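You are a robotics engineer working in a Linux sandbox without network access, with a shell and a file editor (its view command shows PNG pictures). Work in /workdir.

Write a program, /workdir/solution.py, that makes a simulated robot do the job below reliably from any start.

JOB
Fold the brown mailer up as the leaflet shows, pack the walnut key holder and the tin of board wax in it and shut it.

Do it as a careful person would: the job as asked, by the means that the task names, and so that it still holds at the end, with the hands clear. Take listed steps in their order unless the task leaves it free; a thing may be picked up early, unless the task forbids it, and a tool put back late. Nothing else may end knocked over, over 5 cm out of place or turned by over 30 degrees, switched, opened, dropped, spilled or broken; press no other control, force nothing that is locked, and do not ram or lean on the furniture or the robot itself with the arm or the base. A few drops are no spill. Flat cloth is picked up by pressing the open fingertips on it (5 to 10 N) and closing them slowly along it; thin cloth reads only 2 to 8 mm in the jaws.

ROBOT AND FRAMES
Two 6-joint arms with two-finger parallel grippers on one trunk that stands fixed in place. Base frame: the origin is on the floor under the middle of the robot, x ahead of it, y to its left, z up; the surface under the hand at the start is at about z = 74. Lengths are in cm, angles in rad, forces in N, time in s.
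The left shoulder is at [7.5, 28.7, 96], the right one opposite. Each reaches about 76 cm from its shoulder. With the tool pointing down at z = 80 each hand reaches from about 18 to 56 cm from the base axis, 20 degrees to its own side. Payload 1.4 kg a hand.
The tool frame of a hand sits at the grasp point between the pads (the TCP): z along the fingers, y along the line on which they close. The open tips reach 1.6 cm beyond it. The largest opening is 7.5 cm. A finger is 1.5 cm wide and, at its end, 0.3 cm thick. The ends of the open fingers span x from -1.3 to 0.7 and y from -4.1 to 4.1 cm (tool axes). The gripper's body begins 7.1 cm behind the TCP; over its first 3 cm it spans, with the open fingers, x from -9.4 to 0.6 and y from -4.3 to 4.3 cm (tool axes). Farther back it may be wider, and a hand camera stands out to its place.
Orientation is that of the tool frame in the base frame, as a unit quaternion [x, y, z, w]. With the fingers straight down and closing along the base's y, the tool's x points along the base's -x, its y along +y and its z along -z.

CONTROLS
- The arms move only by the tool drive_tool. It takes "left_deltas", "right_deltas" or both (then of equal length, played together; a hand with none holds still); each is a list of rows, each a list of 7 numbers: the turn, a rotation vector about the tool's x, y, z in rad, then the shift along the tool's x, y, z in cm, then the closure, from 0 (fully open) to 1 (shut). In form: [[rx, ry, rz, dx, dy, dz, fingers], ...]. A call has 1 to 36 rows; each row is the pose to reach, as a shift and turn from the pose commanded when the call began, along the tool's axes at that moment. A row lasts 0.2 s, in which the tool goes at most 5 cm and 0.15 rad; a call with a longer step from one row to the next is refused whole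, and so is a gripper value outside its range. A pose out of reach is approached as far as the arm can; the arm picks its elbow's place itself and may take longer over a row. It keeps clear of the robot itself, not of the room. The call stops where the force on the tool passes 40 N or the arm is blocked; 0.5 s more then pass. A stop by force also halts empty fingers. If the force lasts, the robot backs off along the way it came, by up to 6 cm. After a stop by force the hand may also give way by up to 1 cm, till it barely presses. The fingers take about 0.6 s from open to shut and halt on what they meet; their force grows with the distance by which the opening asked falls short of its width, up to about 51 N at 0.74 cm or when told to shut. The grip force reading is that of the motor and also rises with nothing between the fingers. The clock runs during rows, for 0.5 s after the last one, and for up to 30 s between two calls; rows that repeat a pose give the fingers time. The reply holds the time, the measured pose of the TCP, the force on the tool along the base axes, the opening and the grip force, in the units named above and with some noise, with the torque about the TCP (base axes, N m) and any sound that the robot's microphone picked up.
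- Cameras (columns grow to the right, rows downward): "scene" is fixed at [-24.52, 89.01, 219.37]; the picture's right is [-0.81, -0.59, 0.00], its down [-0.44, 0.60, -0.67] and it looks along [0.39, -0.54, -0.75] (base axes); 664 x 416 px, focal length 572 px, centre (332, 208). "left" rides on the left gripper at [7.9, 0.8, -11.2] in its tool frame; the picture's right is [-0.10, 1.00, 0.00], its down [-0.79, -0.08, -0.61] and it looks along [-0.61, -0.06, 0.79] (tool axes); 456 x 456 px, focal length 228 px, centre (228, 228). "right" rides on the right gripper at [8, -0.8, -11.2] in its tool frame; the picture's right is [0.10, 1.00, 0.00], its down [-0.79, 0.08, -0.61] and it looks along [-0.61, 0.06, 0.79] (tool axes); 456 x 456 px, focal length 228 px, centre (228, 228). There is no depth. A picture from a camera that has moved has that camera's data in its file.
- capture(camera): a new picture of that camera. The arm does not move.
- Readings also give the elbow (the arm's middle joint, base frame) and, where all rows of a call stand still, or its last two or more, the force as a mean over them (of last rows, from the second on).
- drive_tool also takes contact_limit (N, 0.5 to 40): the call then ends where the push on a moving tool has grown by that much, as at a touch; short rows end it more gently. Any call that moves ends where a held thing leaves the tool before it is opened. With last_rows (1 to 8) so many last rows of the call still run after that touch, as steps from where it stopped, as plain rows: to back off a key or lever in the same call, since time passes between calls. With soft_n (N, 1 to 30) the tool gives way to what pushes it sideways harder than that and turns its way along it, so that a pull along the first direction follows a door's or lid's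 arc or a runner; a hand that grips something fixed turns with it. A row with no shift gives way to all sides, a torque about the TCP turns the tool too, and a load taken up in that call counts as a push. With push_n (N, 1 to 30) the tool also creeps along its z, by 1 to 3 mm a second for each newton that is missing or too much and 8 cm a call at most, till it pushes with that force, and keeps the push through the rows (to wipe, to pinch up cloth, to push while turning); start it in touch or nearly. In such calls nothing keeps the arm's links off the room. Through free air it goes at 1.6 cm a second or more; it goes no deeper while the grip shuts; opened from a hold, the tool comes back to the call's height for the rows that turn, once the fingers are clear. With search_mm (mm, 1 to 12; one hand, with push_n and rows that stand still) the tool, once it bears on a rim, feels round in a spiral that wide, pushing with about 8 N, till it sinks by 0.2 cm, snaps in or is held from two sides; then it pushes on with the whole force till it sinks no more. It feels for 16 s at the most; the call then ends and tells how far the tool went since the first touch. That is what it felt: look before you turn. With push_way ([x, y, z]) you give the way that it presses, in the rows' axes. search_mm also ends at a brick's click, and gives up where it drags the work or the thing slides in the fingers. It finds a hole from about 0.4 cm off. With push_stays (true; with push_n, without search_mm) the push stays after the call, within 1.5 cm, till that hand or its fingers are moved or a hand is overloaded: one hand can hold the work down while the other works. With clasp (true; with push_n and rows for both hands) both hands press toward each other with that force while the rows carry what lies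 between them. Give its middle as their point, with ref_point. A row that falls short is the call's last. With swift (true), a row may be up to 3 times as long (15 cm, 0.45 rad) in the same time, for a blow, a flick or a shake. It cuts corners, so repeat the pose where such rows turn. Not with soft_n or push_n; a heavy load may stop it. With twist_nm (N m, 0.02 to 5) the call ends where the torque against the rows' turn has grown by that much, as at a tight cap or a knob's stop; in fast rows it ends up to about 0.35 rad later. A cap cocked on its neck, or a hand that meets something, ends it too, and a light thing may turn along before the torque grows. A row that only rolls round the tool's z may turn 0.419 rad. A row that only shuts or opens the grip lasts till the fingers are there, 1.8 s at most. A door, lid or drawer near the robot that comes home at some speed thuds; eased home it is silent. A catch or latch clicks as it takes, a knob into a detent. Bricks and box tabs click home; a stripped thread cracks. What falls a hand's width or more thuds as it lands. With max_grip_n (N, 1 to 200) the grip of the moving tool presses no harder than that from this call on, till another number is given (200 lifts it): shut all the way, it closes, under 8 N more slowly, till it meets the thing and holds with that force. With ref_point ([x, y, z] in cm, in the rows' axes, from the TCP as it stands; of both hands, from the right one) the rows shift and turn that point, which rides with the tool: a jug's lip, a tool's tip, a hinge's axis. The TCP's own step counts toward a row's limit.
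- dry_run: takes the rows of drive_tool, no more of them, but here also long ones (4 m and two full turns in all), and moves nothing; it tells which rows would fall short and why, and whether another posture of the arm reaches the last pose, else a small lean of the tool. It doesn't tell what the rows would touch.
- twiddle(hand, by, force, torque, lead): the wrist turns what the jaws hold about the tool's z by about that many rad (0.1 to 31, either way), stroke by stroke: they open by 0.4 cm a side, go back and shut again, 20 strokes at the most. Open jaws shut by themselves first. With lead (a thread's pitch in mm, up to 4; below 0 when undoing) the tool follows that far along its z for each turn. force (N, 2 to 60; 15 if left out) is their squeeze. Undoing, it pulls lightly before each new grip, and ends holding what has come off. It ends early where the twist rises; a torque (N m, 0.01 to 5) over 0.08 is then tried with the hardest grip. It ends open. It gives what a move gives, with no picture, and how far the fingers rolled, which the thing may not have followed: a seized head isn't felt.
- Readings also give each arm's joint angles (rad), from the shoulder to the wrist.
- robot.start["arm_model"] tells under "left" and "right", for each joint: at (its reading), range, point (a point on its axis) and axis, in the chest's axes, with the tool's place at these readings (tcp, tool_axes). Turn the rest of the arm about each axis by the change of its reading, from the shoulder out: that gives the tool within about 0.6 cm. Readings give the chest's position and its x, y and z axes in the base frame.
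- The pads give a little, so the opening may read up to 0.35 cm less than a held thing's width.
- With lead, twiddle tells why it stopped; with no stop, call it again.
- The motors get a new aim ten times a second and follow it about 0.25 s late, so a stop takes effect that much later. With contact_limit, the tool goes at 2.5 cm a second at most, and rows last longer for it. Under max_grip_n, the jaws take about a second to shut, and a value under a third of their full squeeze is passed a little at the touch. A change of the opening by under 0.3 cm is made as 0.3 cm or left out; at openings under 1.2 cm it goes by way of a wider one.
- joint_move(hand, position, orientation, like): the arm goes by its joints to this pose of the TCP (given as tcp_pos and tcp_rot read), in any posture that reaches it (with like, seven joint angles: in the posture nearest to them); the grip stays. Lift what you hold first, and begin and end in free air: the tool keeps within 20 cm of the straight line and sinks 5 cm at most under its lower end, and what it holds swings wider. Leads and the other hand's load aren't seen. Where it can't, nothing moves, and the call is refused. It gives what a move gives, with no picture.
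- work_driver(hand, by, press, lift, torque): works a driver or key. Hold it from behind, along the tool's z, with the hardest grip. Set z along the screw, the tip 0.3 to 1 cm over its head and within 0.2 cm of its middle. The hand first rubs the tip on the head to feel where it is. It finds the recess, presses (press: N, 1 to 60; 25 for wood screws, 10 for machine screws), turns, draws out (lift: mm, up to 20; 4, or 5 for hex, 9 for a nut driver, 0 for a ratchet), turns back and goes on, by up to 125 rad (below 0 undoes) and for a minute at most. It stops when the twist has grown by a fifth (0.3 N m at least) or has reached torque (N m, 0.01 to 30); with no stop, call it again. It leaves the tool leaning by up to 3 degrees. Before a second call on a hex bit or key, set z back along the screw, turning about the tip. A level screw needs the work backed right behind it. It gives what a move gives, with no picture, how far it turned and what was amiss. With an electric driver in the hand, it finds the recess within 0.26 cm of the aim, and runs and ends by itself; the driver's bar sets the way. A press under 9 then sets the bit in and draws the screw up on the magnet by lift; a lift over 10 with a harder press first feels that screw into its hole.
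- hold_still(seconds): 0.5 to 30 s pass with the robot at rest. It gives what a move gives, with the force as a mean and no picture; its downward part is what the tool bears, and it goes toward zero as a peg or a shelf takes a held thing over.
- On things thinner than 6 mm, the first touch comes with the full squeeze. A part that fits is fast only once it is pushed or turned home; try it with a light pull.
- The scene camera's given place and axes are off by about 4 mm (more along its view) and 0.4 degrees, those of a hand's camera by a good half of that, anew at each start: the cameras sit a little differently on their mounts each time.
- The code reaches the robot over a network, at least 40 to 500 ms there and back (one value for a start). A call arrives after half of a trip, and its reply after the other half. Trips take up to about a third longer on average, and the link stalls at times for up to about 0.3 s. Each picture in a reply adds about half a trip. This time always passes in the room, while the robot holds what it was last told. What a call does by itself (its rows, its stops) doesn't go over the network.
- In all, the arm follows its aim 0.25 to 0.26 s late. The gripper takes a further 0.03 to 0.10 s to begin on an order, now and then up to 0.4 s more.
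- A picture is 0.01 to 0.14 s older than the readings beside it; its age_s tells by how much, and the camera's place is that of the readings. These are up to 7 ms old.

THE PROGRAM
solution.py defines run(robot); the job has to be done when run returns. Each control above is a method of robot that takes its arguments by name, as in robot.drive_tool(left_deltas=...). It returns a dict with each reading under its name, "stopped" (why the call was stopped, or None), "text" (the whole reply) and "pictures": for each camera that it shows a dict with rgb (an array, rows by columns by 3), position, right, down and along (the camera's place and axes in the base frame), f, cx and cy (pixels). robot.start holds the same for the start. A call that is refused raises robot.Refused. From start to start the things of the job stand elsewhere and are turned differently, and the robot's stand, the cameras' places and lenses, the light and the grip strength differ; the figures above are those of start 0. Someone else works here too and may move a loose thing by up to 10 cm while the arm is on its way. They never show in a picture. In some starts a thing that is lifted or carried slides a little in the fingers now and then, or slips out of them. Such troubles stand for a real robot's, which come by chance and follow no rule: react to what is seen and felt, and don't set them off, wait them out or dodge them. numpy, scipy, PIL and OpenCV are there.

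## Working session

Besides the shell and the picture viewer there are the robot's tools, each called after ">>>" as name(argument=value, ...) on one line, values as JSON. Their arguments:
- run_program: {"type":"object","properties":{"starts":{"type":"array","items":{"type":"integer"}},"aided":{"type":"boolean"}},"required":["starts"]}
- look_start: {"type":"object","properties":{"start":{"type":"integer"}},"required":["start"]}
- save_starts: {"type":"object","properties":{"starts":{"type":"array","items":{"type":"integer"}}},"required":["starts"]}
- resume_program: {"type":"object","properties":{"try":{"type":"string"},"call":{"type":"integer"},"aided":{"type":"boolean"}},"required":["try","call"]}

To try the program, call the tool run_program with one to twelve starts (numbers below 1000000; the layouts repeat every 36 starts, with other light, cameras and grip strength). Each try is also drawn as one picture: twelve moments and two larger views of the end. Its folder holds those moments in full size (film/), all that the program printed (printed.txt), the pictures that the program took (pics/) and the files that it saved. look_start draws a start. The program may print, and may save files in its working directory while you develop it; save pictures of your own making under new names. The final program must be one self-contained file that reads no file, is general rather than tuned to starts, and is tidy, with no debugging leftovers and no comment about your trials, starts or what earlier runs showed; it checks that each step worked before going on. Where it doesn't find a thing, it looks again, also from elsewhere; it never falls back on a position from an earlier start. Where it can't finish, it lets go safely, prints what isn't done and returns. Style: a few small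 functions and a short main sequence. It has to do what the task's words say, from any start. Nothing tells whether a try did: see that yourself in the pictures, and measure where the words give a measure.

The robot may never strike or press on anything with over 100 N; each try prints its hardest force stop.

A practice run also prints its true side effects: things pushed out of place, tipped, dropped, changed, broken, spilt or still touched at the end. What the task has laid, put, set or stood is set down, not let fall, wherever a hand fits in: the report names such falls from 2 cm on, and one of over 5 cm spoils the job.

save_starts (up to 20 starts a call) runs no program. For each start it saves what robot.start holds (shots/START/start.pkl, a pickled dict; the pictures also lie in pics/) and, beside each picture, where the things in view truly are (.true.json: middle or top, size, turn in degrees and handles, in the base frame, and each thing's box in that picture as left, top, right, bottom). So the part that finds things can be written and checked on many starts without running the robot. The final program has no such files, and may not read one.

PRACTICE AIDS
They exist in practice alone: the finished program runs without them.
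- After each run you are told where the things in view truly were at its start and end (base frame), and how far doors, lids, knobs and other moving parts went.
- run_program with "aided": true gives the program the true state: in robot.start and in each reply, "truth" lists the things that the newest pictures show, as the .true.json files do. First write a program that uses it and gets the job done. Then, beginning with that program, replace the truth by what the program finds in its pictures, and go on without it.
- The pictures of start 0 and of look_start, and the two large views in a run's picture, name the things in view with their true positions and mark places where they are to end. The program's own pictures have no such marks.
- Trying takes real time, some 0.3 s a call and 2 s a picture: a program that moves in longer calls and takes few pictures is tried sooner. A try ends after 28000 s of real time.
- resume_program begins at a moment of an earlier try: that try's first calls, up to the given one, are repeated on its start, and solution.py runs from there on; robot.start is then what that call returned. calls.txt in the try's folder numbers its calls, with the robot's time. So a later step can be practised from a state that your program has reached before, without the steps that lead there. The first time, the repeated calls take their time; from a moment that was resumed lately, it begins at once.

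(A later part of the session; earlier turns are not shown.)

View /workdir/view/m0.png

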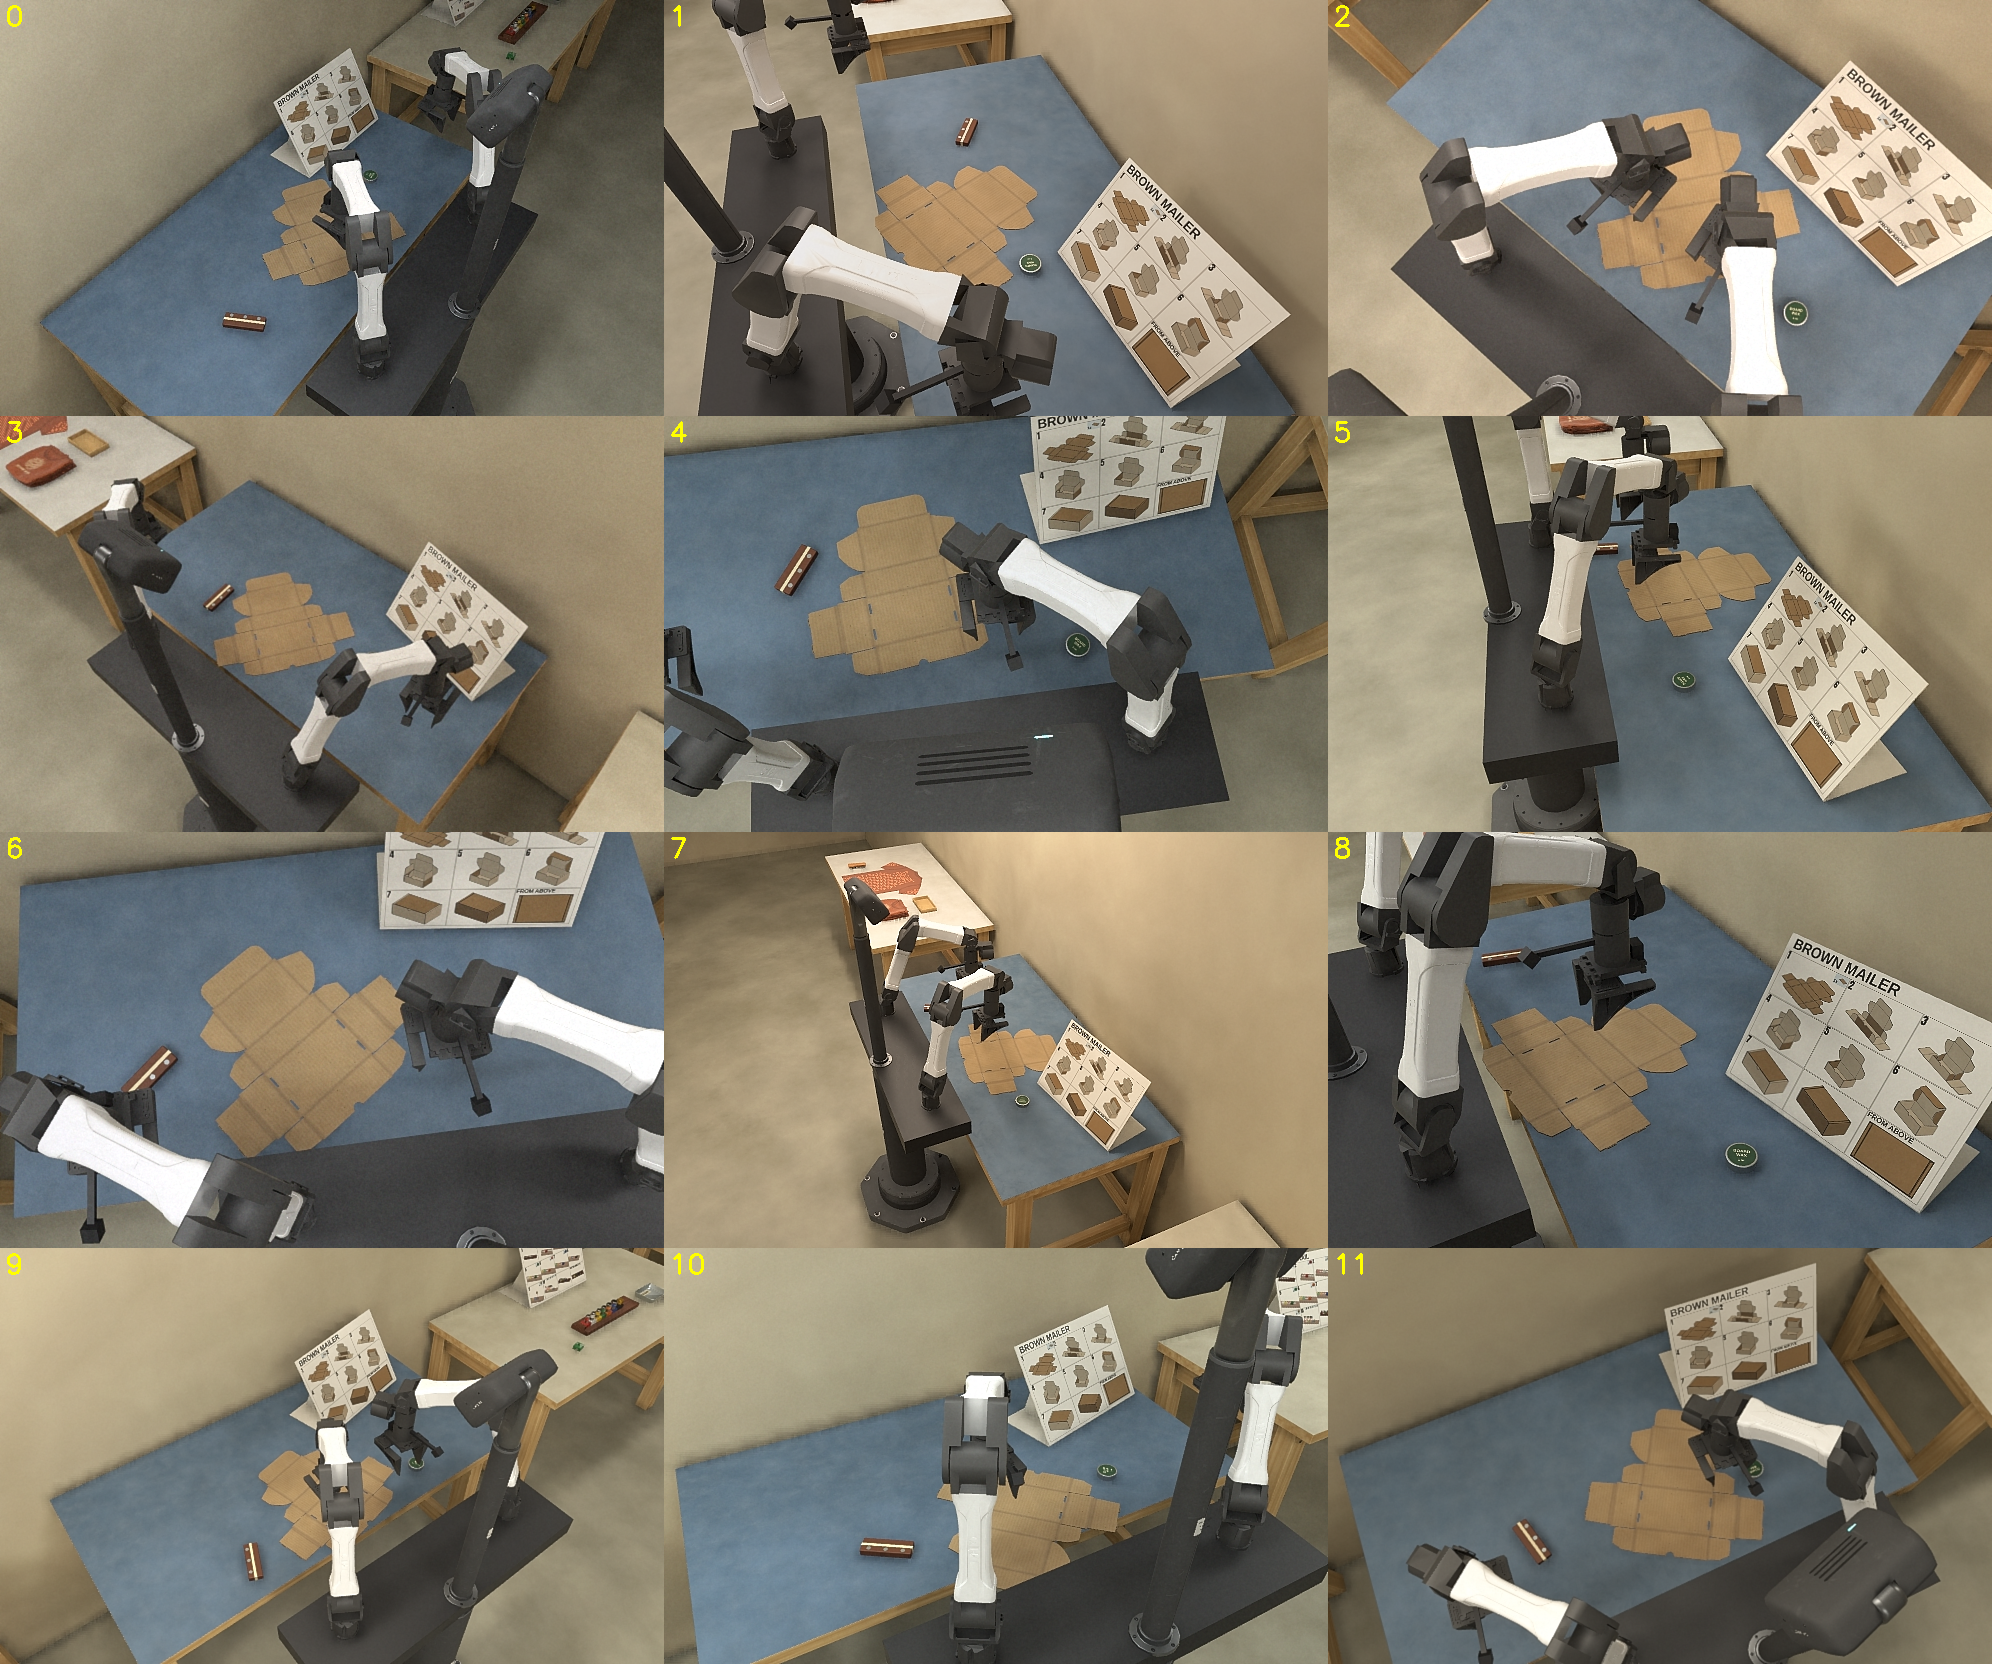

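View /workdir/view/m1.png

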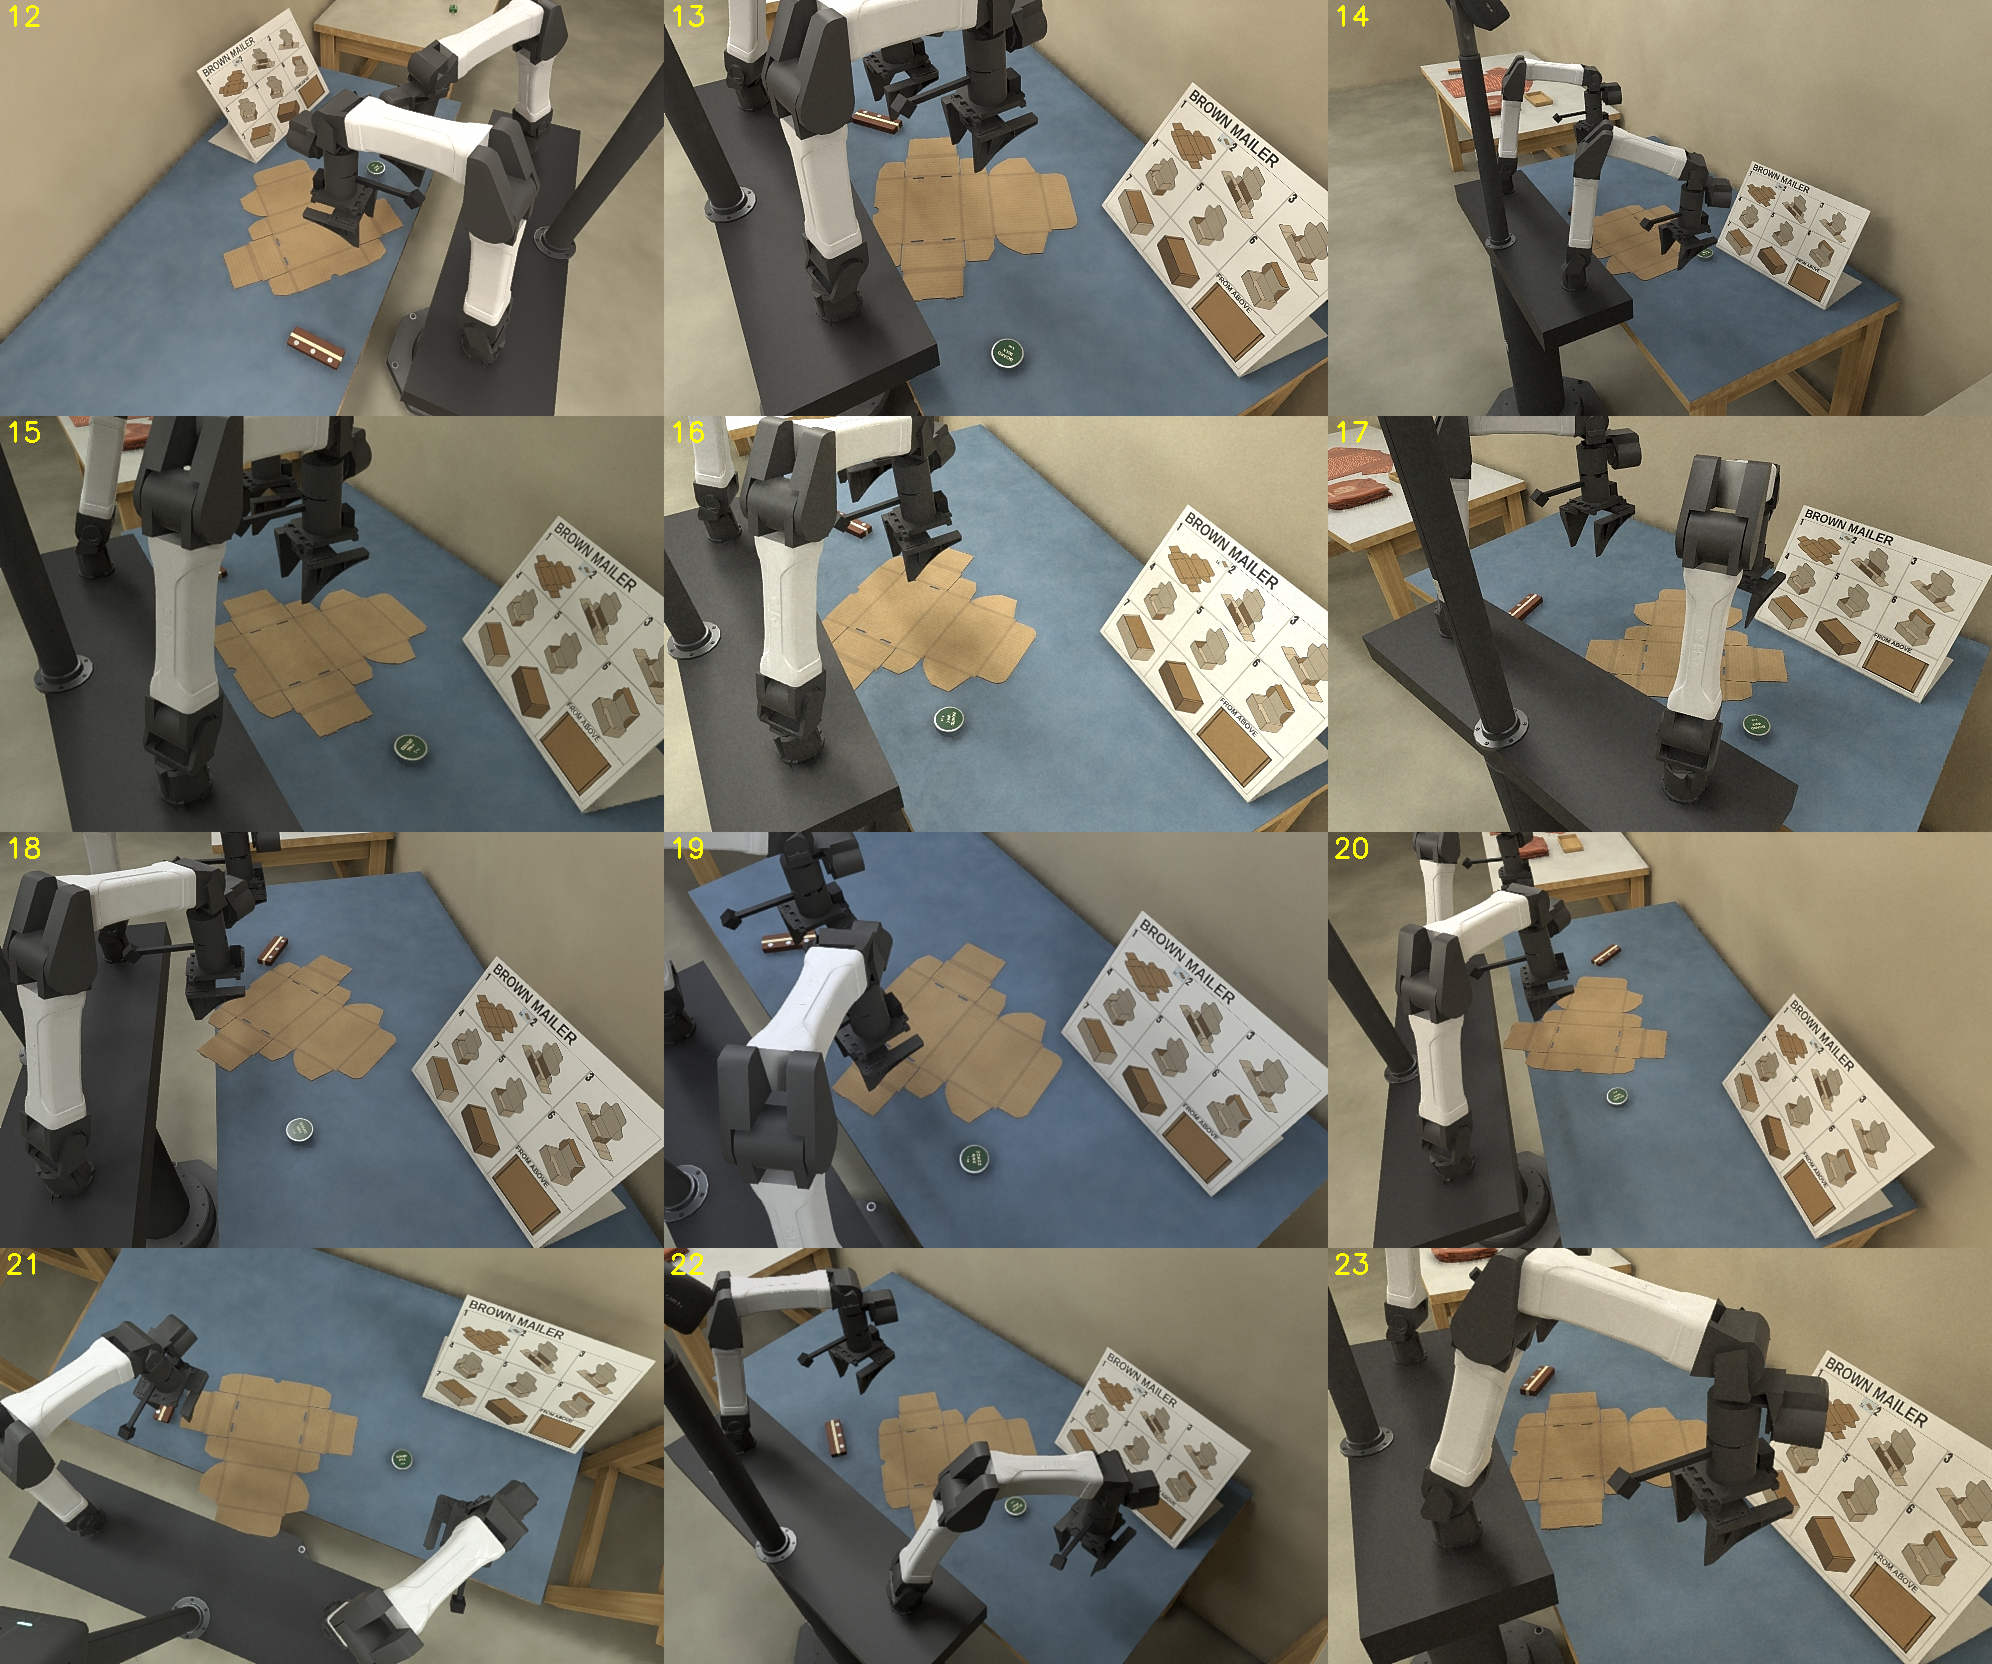

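View /workdir/view/m2.png

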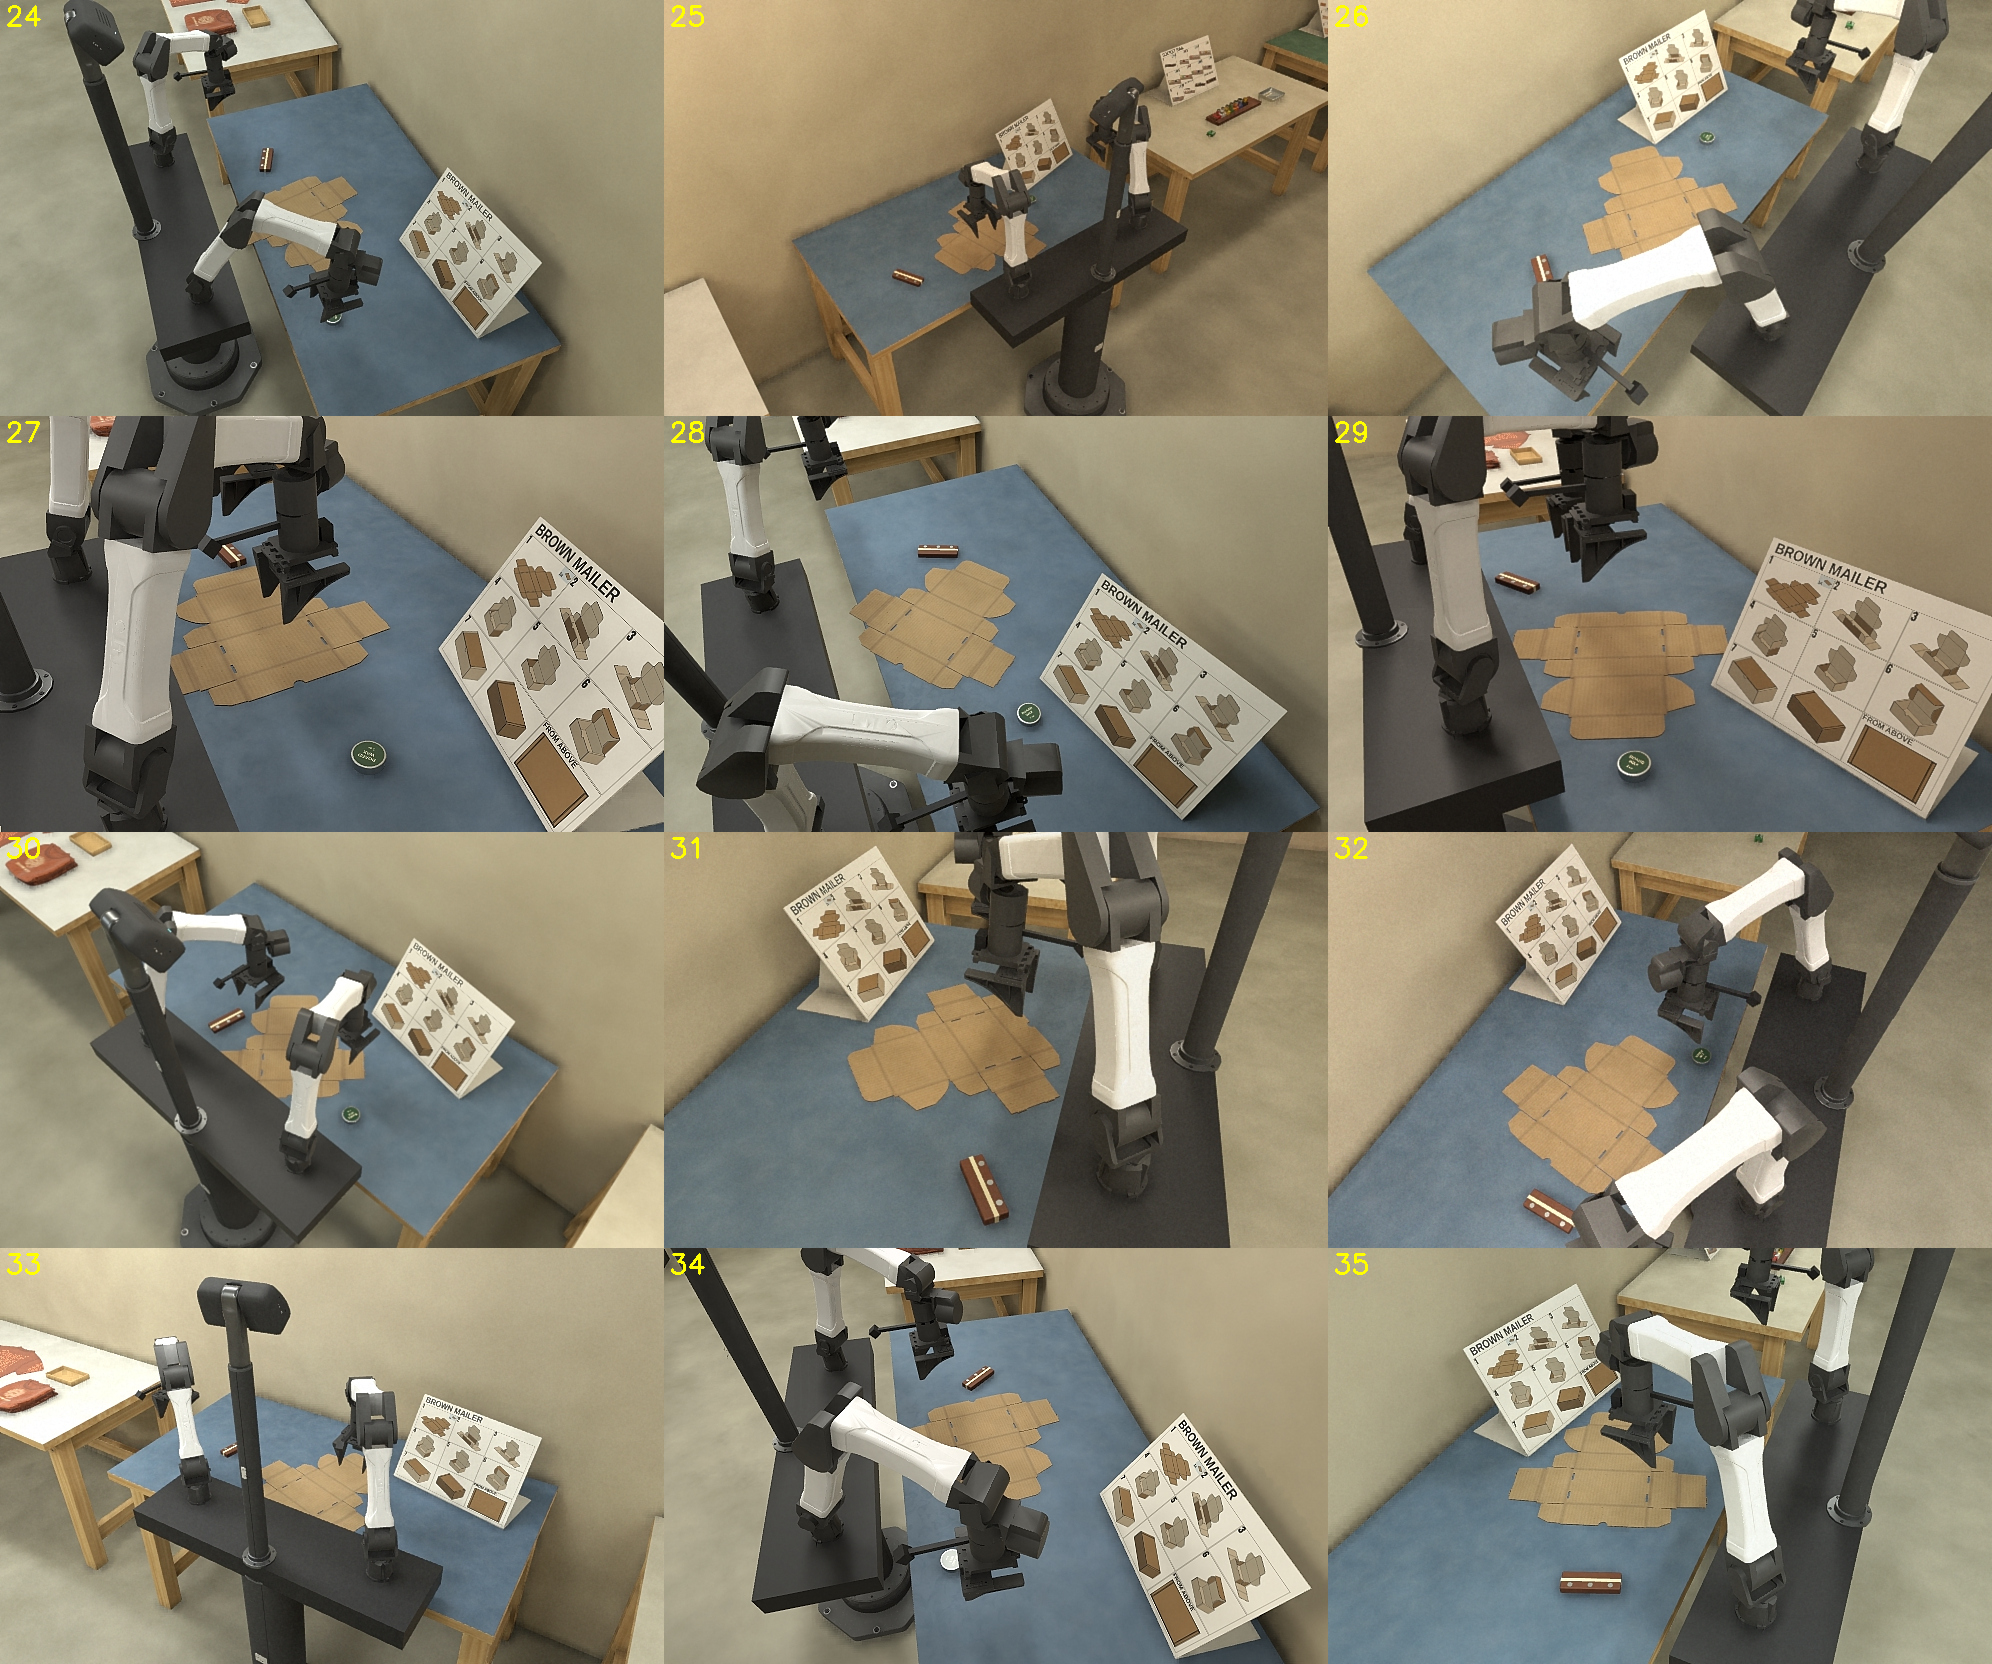

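```bash
cd /workdir; cat > dev/leaf.py <<'E'
import pickle,numpy as np,cv2
st=pickle.load(open('shots/29/start.pkl','rb'))
im=st['pictures']['scene']['rgb'][:,:,::-1].copy()
cv2.imwrite('view/a.png',cv2.resize(im[110:400,370:],None,fx=4,fy=4,interpolation=cv2.INTER_CUBIC))
E
python3 dev/leaf.py; grep -h -A25 '"mailer leaflet"' shots/{3,23,25}/pics/*.true.json | tr -d ' \n' | cut -c1-3000 | sed 's/},{/},\n{/g' | grep leaflet; cat shots/*/pics/*.true.json | grep -o '"name": "[^"]*"' | sort | uniq -c
```

```text
{"name":"mailerleaflet","centre":[77.0,-32.0,87.3],"size":[42.0,19.3,26.5],"yaw":-104.0,"tilt":0,"foot_top_z":[74.0,100.5],"box":[0,348,16,364]}]}--{"time_s":0.0,"things":[{"name":"brownmailer","centre":[42.6,10.3,74.1],"size":[19.6,11.8,0.3],"yaw":-34.0,"tilt":0,"foot_top_z":[74.0,74.3]},
{"name":"mailerleaflet","centre":[77.0,-32.0,87.3],"size":[42.0,19.3,26.5],"yaw":-104.0,"tilt":0,"foot_top_z":[74.0,100.5],"box":[169,249,357,456]}]}--{"time_s":0.0,"things":[{"name":"brownmailer","centre":[42.6,10.3,74.1],"size":[19.6,11.8,0.3],"yaw":-34.0,"tilt":0,"foot_top_z":[74.0,74.3],"box":[252,203,317,243]},
     93 "name": "brown mailer back wall"
     87 "name": "brown mailer front wall"
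    105 "name": "brown mailer inside"
     81 "name": "brown mailer left back ear"
     78 "name": "brown mailer left front ear"
     66 "name": "brown mailer left inner wall"
     42 "name": "brown mailer left lid wing"
     87 "name": "brown mailer left outer wall"
     72 "name": "brown mailer left wall top"
     48 "name": "brown mailer lid"
     81 "name": "brown mailer right back ear"
     93 "name": "brown mailer right front ear"
     81 "name": "brown mailer right inner wall"
     54 "name": "brown mailer right lid wing"
     87 "name": "brown mailer right outer wall"
     87 "name": "brown mailer right wall top"
     36 "name": "brown mailer tuck flap"
    108 "name": "brown mailer"
      9 "name": "mailer leaflet"
    108 "name": "tin of board wax"
    108 "name": "walnut key holder"
```

View /workdir/view/a.png

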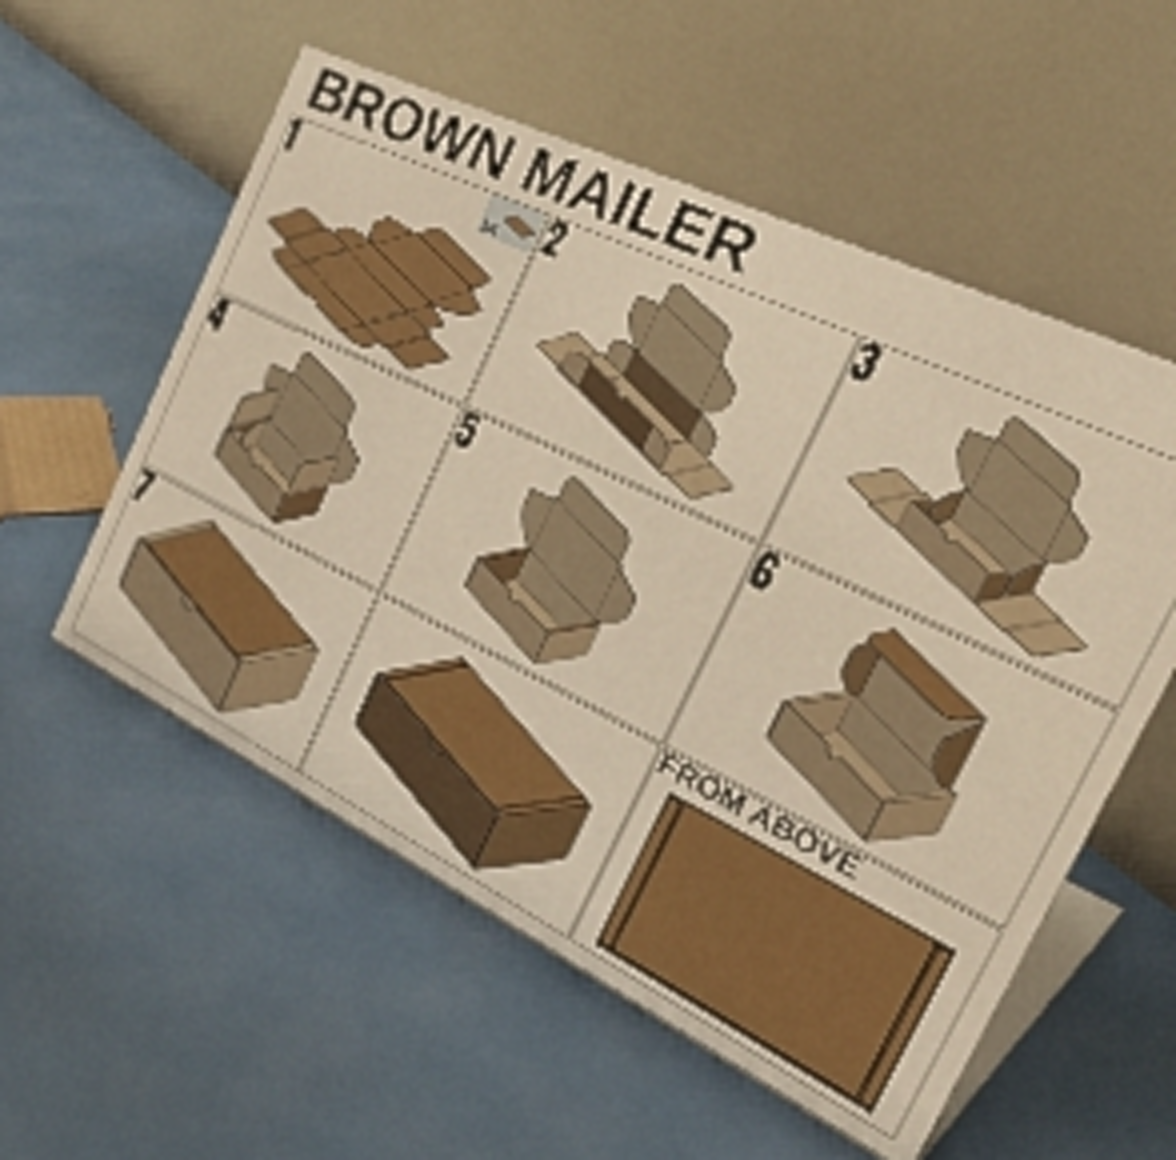

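```bash
cd /workdir; cat > dev/geo.py <<'E'
import json,pickle,numpy as np,collections
D=collections.defaultdict(lambda:collections.defaultdict(list))
for s in range(36):
    T={}
    for c in ['scene','left','right']:
        for t in json.load(open(f'shots/{s}/pics/000_{c}.true.json'))['things']: T[t['name']]=t
    m=T['brown mailer']; a=np.radians(m['yaw']); R=np.array([[np.cos(a),np.sin(a),0],[-np.sin(a),np.cos(a),0],[0,0,1]]); o=np.array(m['centre'])*[1,1,0]+[0,0,74]
    for k,t in T.items():
        if not k.startswith('brown mailer '): continue
        for f in ('centre','pivot','top'):
            if f in t: D[k][f].append(R@(np.array(t[f])-o))
        if 'handles' in t: D[k]['h'].append(R@(np.array(t['handles'][0])-o))
        if 'axis' in t: D[k]['axis'].append(R@np.array(t['axis'])); D[k]['so'].append(t['shut_open']); D[k]['now'].append([t['now']])
    if 'mailer leaflet' in T: print(s,T['mailer leaflet'])
for k in D:
    print(k[13:].ljust(18),' '.join(f"{f}={np.mean(v,0).round(2)}" for f,v in D[k].items()))
E
python3 dev/geo.py
```

```text
3 {'name': 'mailer leaflet', 'centre': [77.0, -32.0, 87.3], 'size': [42.0, 19.3, 26.5], 'yaw': -104.0, 'tilt': 0, 'foot_top_z': [74.0, 100.5], 'box': [169, 249, 357, 456]}
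23 {'name': 'mailer leaflet', 'centre': [66.1, -49.6, 87.3], 'size': [42.0, 19.3, 26.5], 'yaw': -88.0, 'tilt': 0, 'foot_top_z': [74.0, 100.5], 'box': [103, 249, 370, 440]}
25 {'name': 'mailer leaflet', 'centre': [74.2, -32.9, 87.3], 'size': [42.0, 19.3, 26.5], 'yaw': -76.0, 'tilt': 0, 'foot_top_z': [74.0, 100.5], 'box': [164, 263, 423, 456]}
inside             top=[0.  0.4 0.3]
front wall         centre=[-0.   -9.02  0.1 ] pivot=[-0.01 -5.9   0.1 ] axis=[-1. -0.  0.] so=[90.  0.] now=[0.]
left front ear     centre=[-12.12  -8.92   0.1 ] pivot=[-9.48 -9.13  0.1 ] h=[-14.19  -8.54   0.1 ] axis=[-0.  1.  0.] so=[90.  0.] now=[0.]
right front ear    centre=[12.11 -8.92  0.1 ] pivot=[ 9.48 -9.12  0.1 ] h=[14.18 -8.52  0.1 ] axis=[-0. -1.  0.] so=[90.  0.] now=[0.]
left outer wall    centre=[-1.3e+01 -1.0e-02  1.0e-01] pivot=[-9.83  0.    0.1 ] axis=[-0.  1.  0.] so=[90.  0.] now=[0.]
left wall top      centre=[-16.49   0.     0.1 ] pivot=[-16.13   0.     0.1 ] axis=[-0.  1.  0.] so=[90.  0.] now=[0.]
right outer wall   centre=[12.99  0.    0.1 ] pivot=[ 9.82 -0.01  0.1 ] axis=[-0. -1.  0.] so=[90.  0.] now=[0.]
left inner wall    centre=[-1.993e+01  1.000e-02  1.000e-01] pivot=[-16.81  -0.     0.1 ] h=[-22.24  -0.     0.1 ] axis=[-0.  1.  0.] so=[90.  0.] now=[0.]
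right wall top     centre=[ 1.648e+01 -1.000e-02  1.000e-01] pivot=[16.13  0.    0.1 ] axis=[-0. -1.  0.] so=[90.  0.] now=[0.]
back wall          centre=[0.01 9.06 0.1 ] pivot=[-0.01  5.9   0.1 ] axis=[ 1. -0.  0.] so=[90.  0.] now=[0.]
right inner wall   centre=[19.9  -0.02  0.1 ] pivot=[ 1.68e+01 -1.00e-02  1.00e-01] h=[ 2.224e+01 -2.000e-02  1.000e-01] axis=[-0. -1.  0.] so=[90.  0.] now=[0.]
left back ear      centre=[-12.12   8.92   0.1 ] pivot=[-9.49  9.12  0.1 ] h=[-14.19   8.52   0.1 ] axis=[0. 1. 0.] so=[90.  0.] now=[0.]
right back ear     centre=[12.12  8.92  0.1 ] pivot=[9.49 9.12 0.1 ] h=[14.2   8.53  0.1 ] axis=[-0. -1.  0.] so=[90.  0.] now=[0.]
left lid wing      centre=[-10.99  18.03   0.1 ] pivot=[-8.68 17.79  0.1 ] h=[-13.29  19.23   0.1 ] axis=[0. 1. 0.] so=[90.  0.] now=[0.]
lid                centre=[ 0.   17.95  0.1 ] pivot=[-1.000e-02  1.219e+01  1.000e-01] axis=[ 1. -0.  0.] so=[90.  0.] now=[0.]
right lid wing     centre=[11.03 18.02  0.1 ] pivot=[ 8.68 17.78  0.1 ] h=[13.29 19.24  0.1 ] axis=[ 0. -1.  0.] so=[90.  0.] now=[0.]
tuck flap          centre=[ 0.04 26.46  0.1 ] pivot=[ 0.04 23.64  0.1 ] h=[ 0.05 28.47  0.1 ] axis=[ 1. -0.  0.] so=[90.  0.] now=[0.]
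```

```bash
cd /workdir; cat > dev/rect.py <<'E'
import json,pickle,numpy as np,cv2,sys
def truth(s):
    T={}
    for c in ['scene','left','right']:
        for t in json.load(open(f'shots/{s}/pics/000_{c}.true.json'))['things']: T[t['name']]=t
    return T
def proj(p,P):
    d=P-p['position']; z=d@p['along']
    return np.stack([p['cx']+p['f']*(d@p['right'])/z,p['cy']+p['f']*(d@p['down'])/z],-1)
def rect(p,o,yaw,sc=20,ur=(-26,26),vr=(-15,32),z=74.3):
    a=np.radians(yaw);u=np.array([np.cos(a),np.sin(a),0]);v=np.array([-np.sin(a),np.cos(a),0])
    U,V=np.meshgrid(np.arange(ur[0],ur[1],1/sc),np.arange(vr[1],vr[0],-1/sc))
    P=np.array([o[0],o[1],z])+U[...,None]*u+V[...,None]*v
    q=proj(p,P).astype(np.float32)-0.5
    return cv2.remap(p['rgb'][:,:,::-1].copy(),q[...,0],q[...,1],cv2.INTER_CUBIC)
if __name__=='__main__':
    ims=[]
    for s in (6,28,29,13):
        st=pickle.load(open(f'shots/{s}/start.pkl','rb'));m=truth(s)['brown mailer']
        im=rect(st['pictures']['scene'],m['centre'],m['yaw'],sc=18)
        for g in range(-25,26,5):
            x=int((g+26)*18);cv2.line(im,(x,0),(x,8),(0,0,255),1);cv2.putText(im,str(g),(x-8,22),0,.4,(0,255,255))
        for g in range(-15,32,5):
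            y=int((32-g)*18);cv2.line(im,(0,y),(8,y),(0,0,255),1);cv2.putText(im,str(g),(10,y+4),0,.4,(0,255,255))
        ims.append(im)
    cv2.imwrite('view/a.png',np.vstack([np.hstack(ims[:2]),np.hstack(ims[2:])]))
E
python3 dev/rect.py
```

```text
(no output)
```

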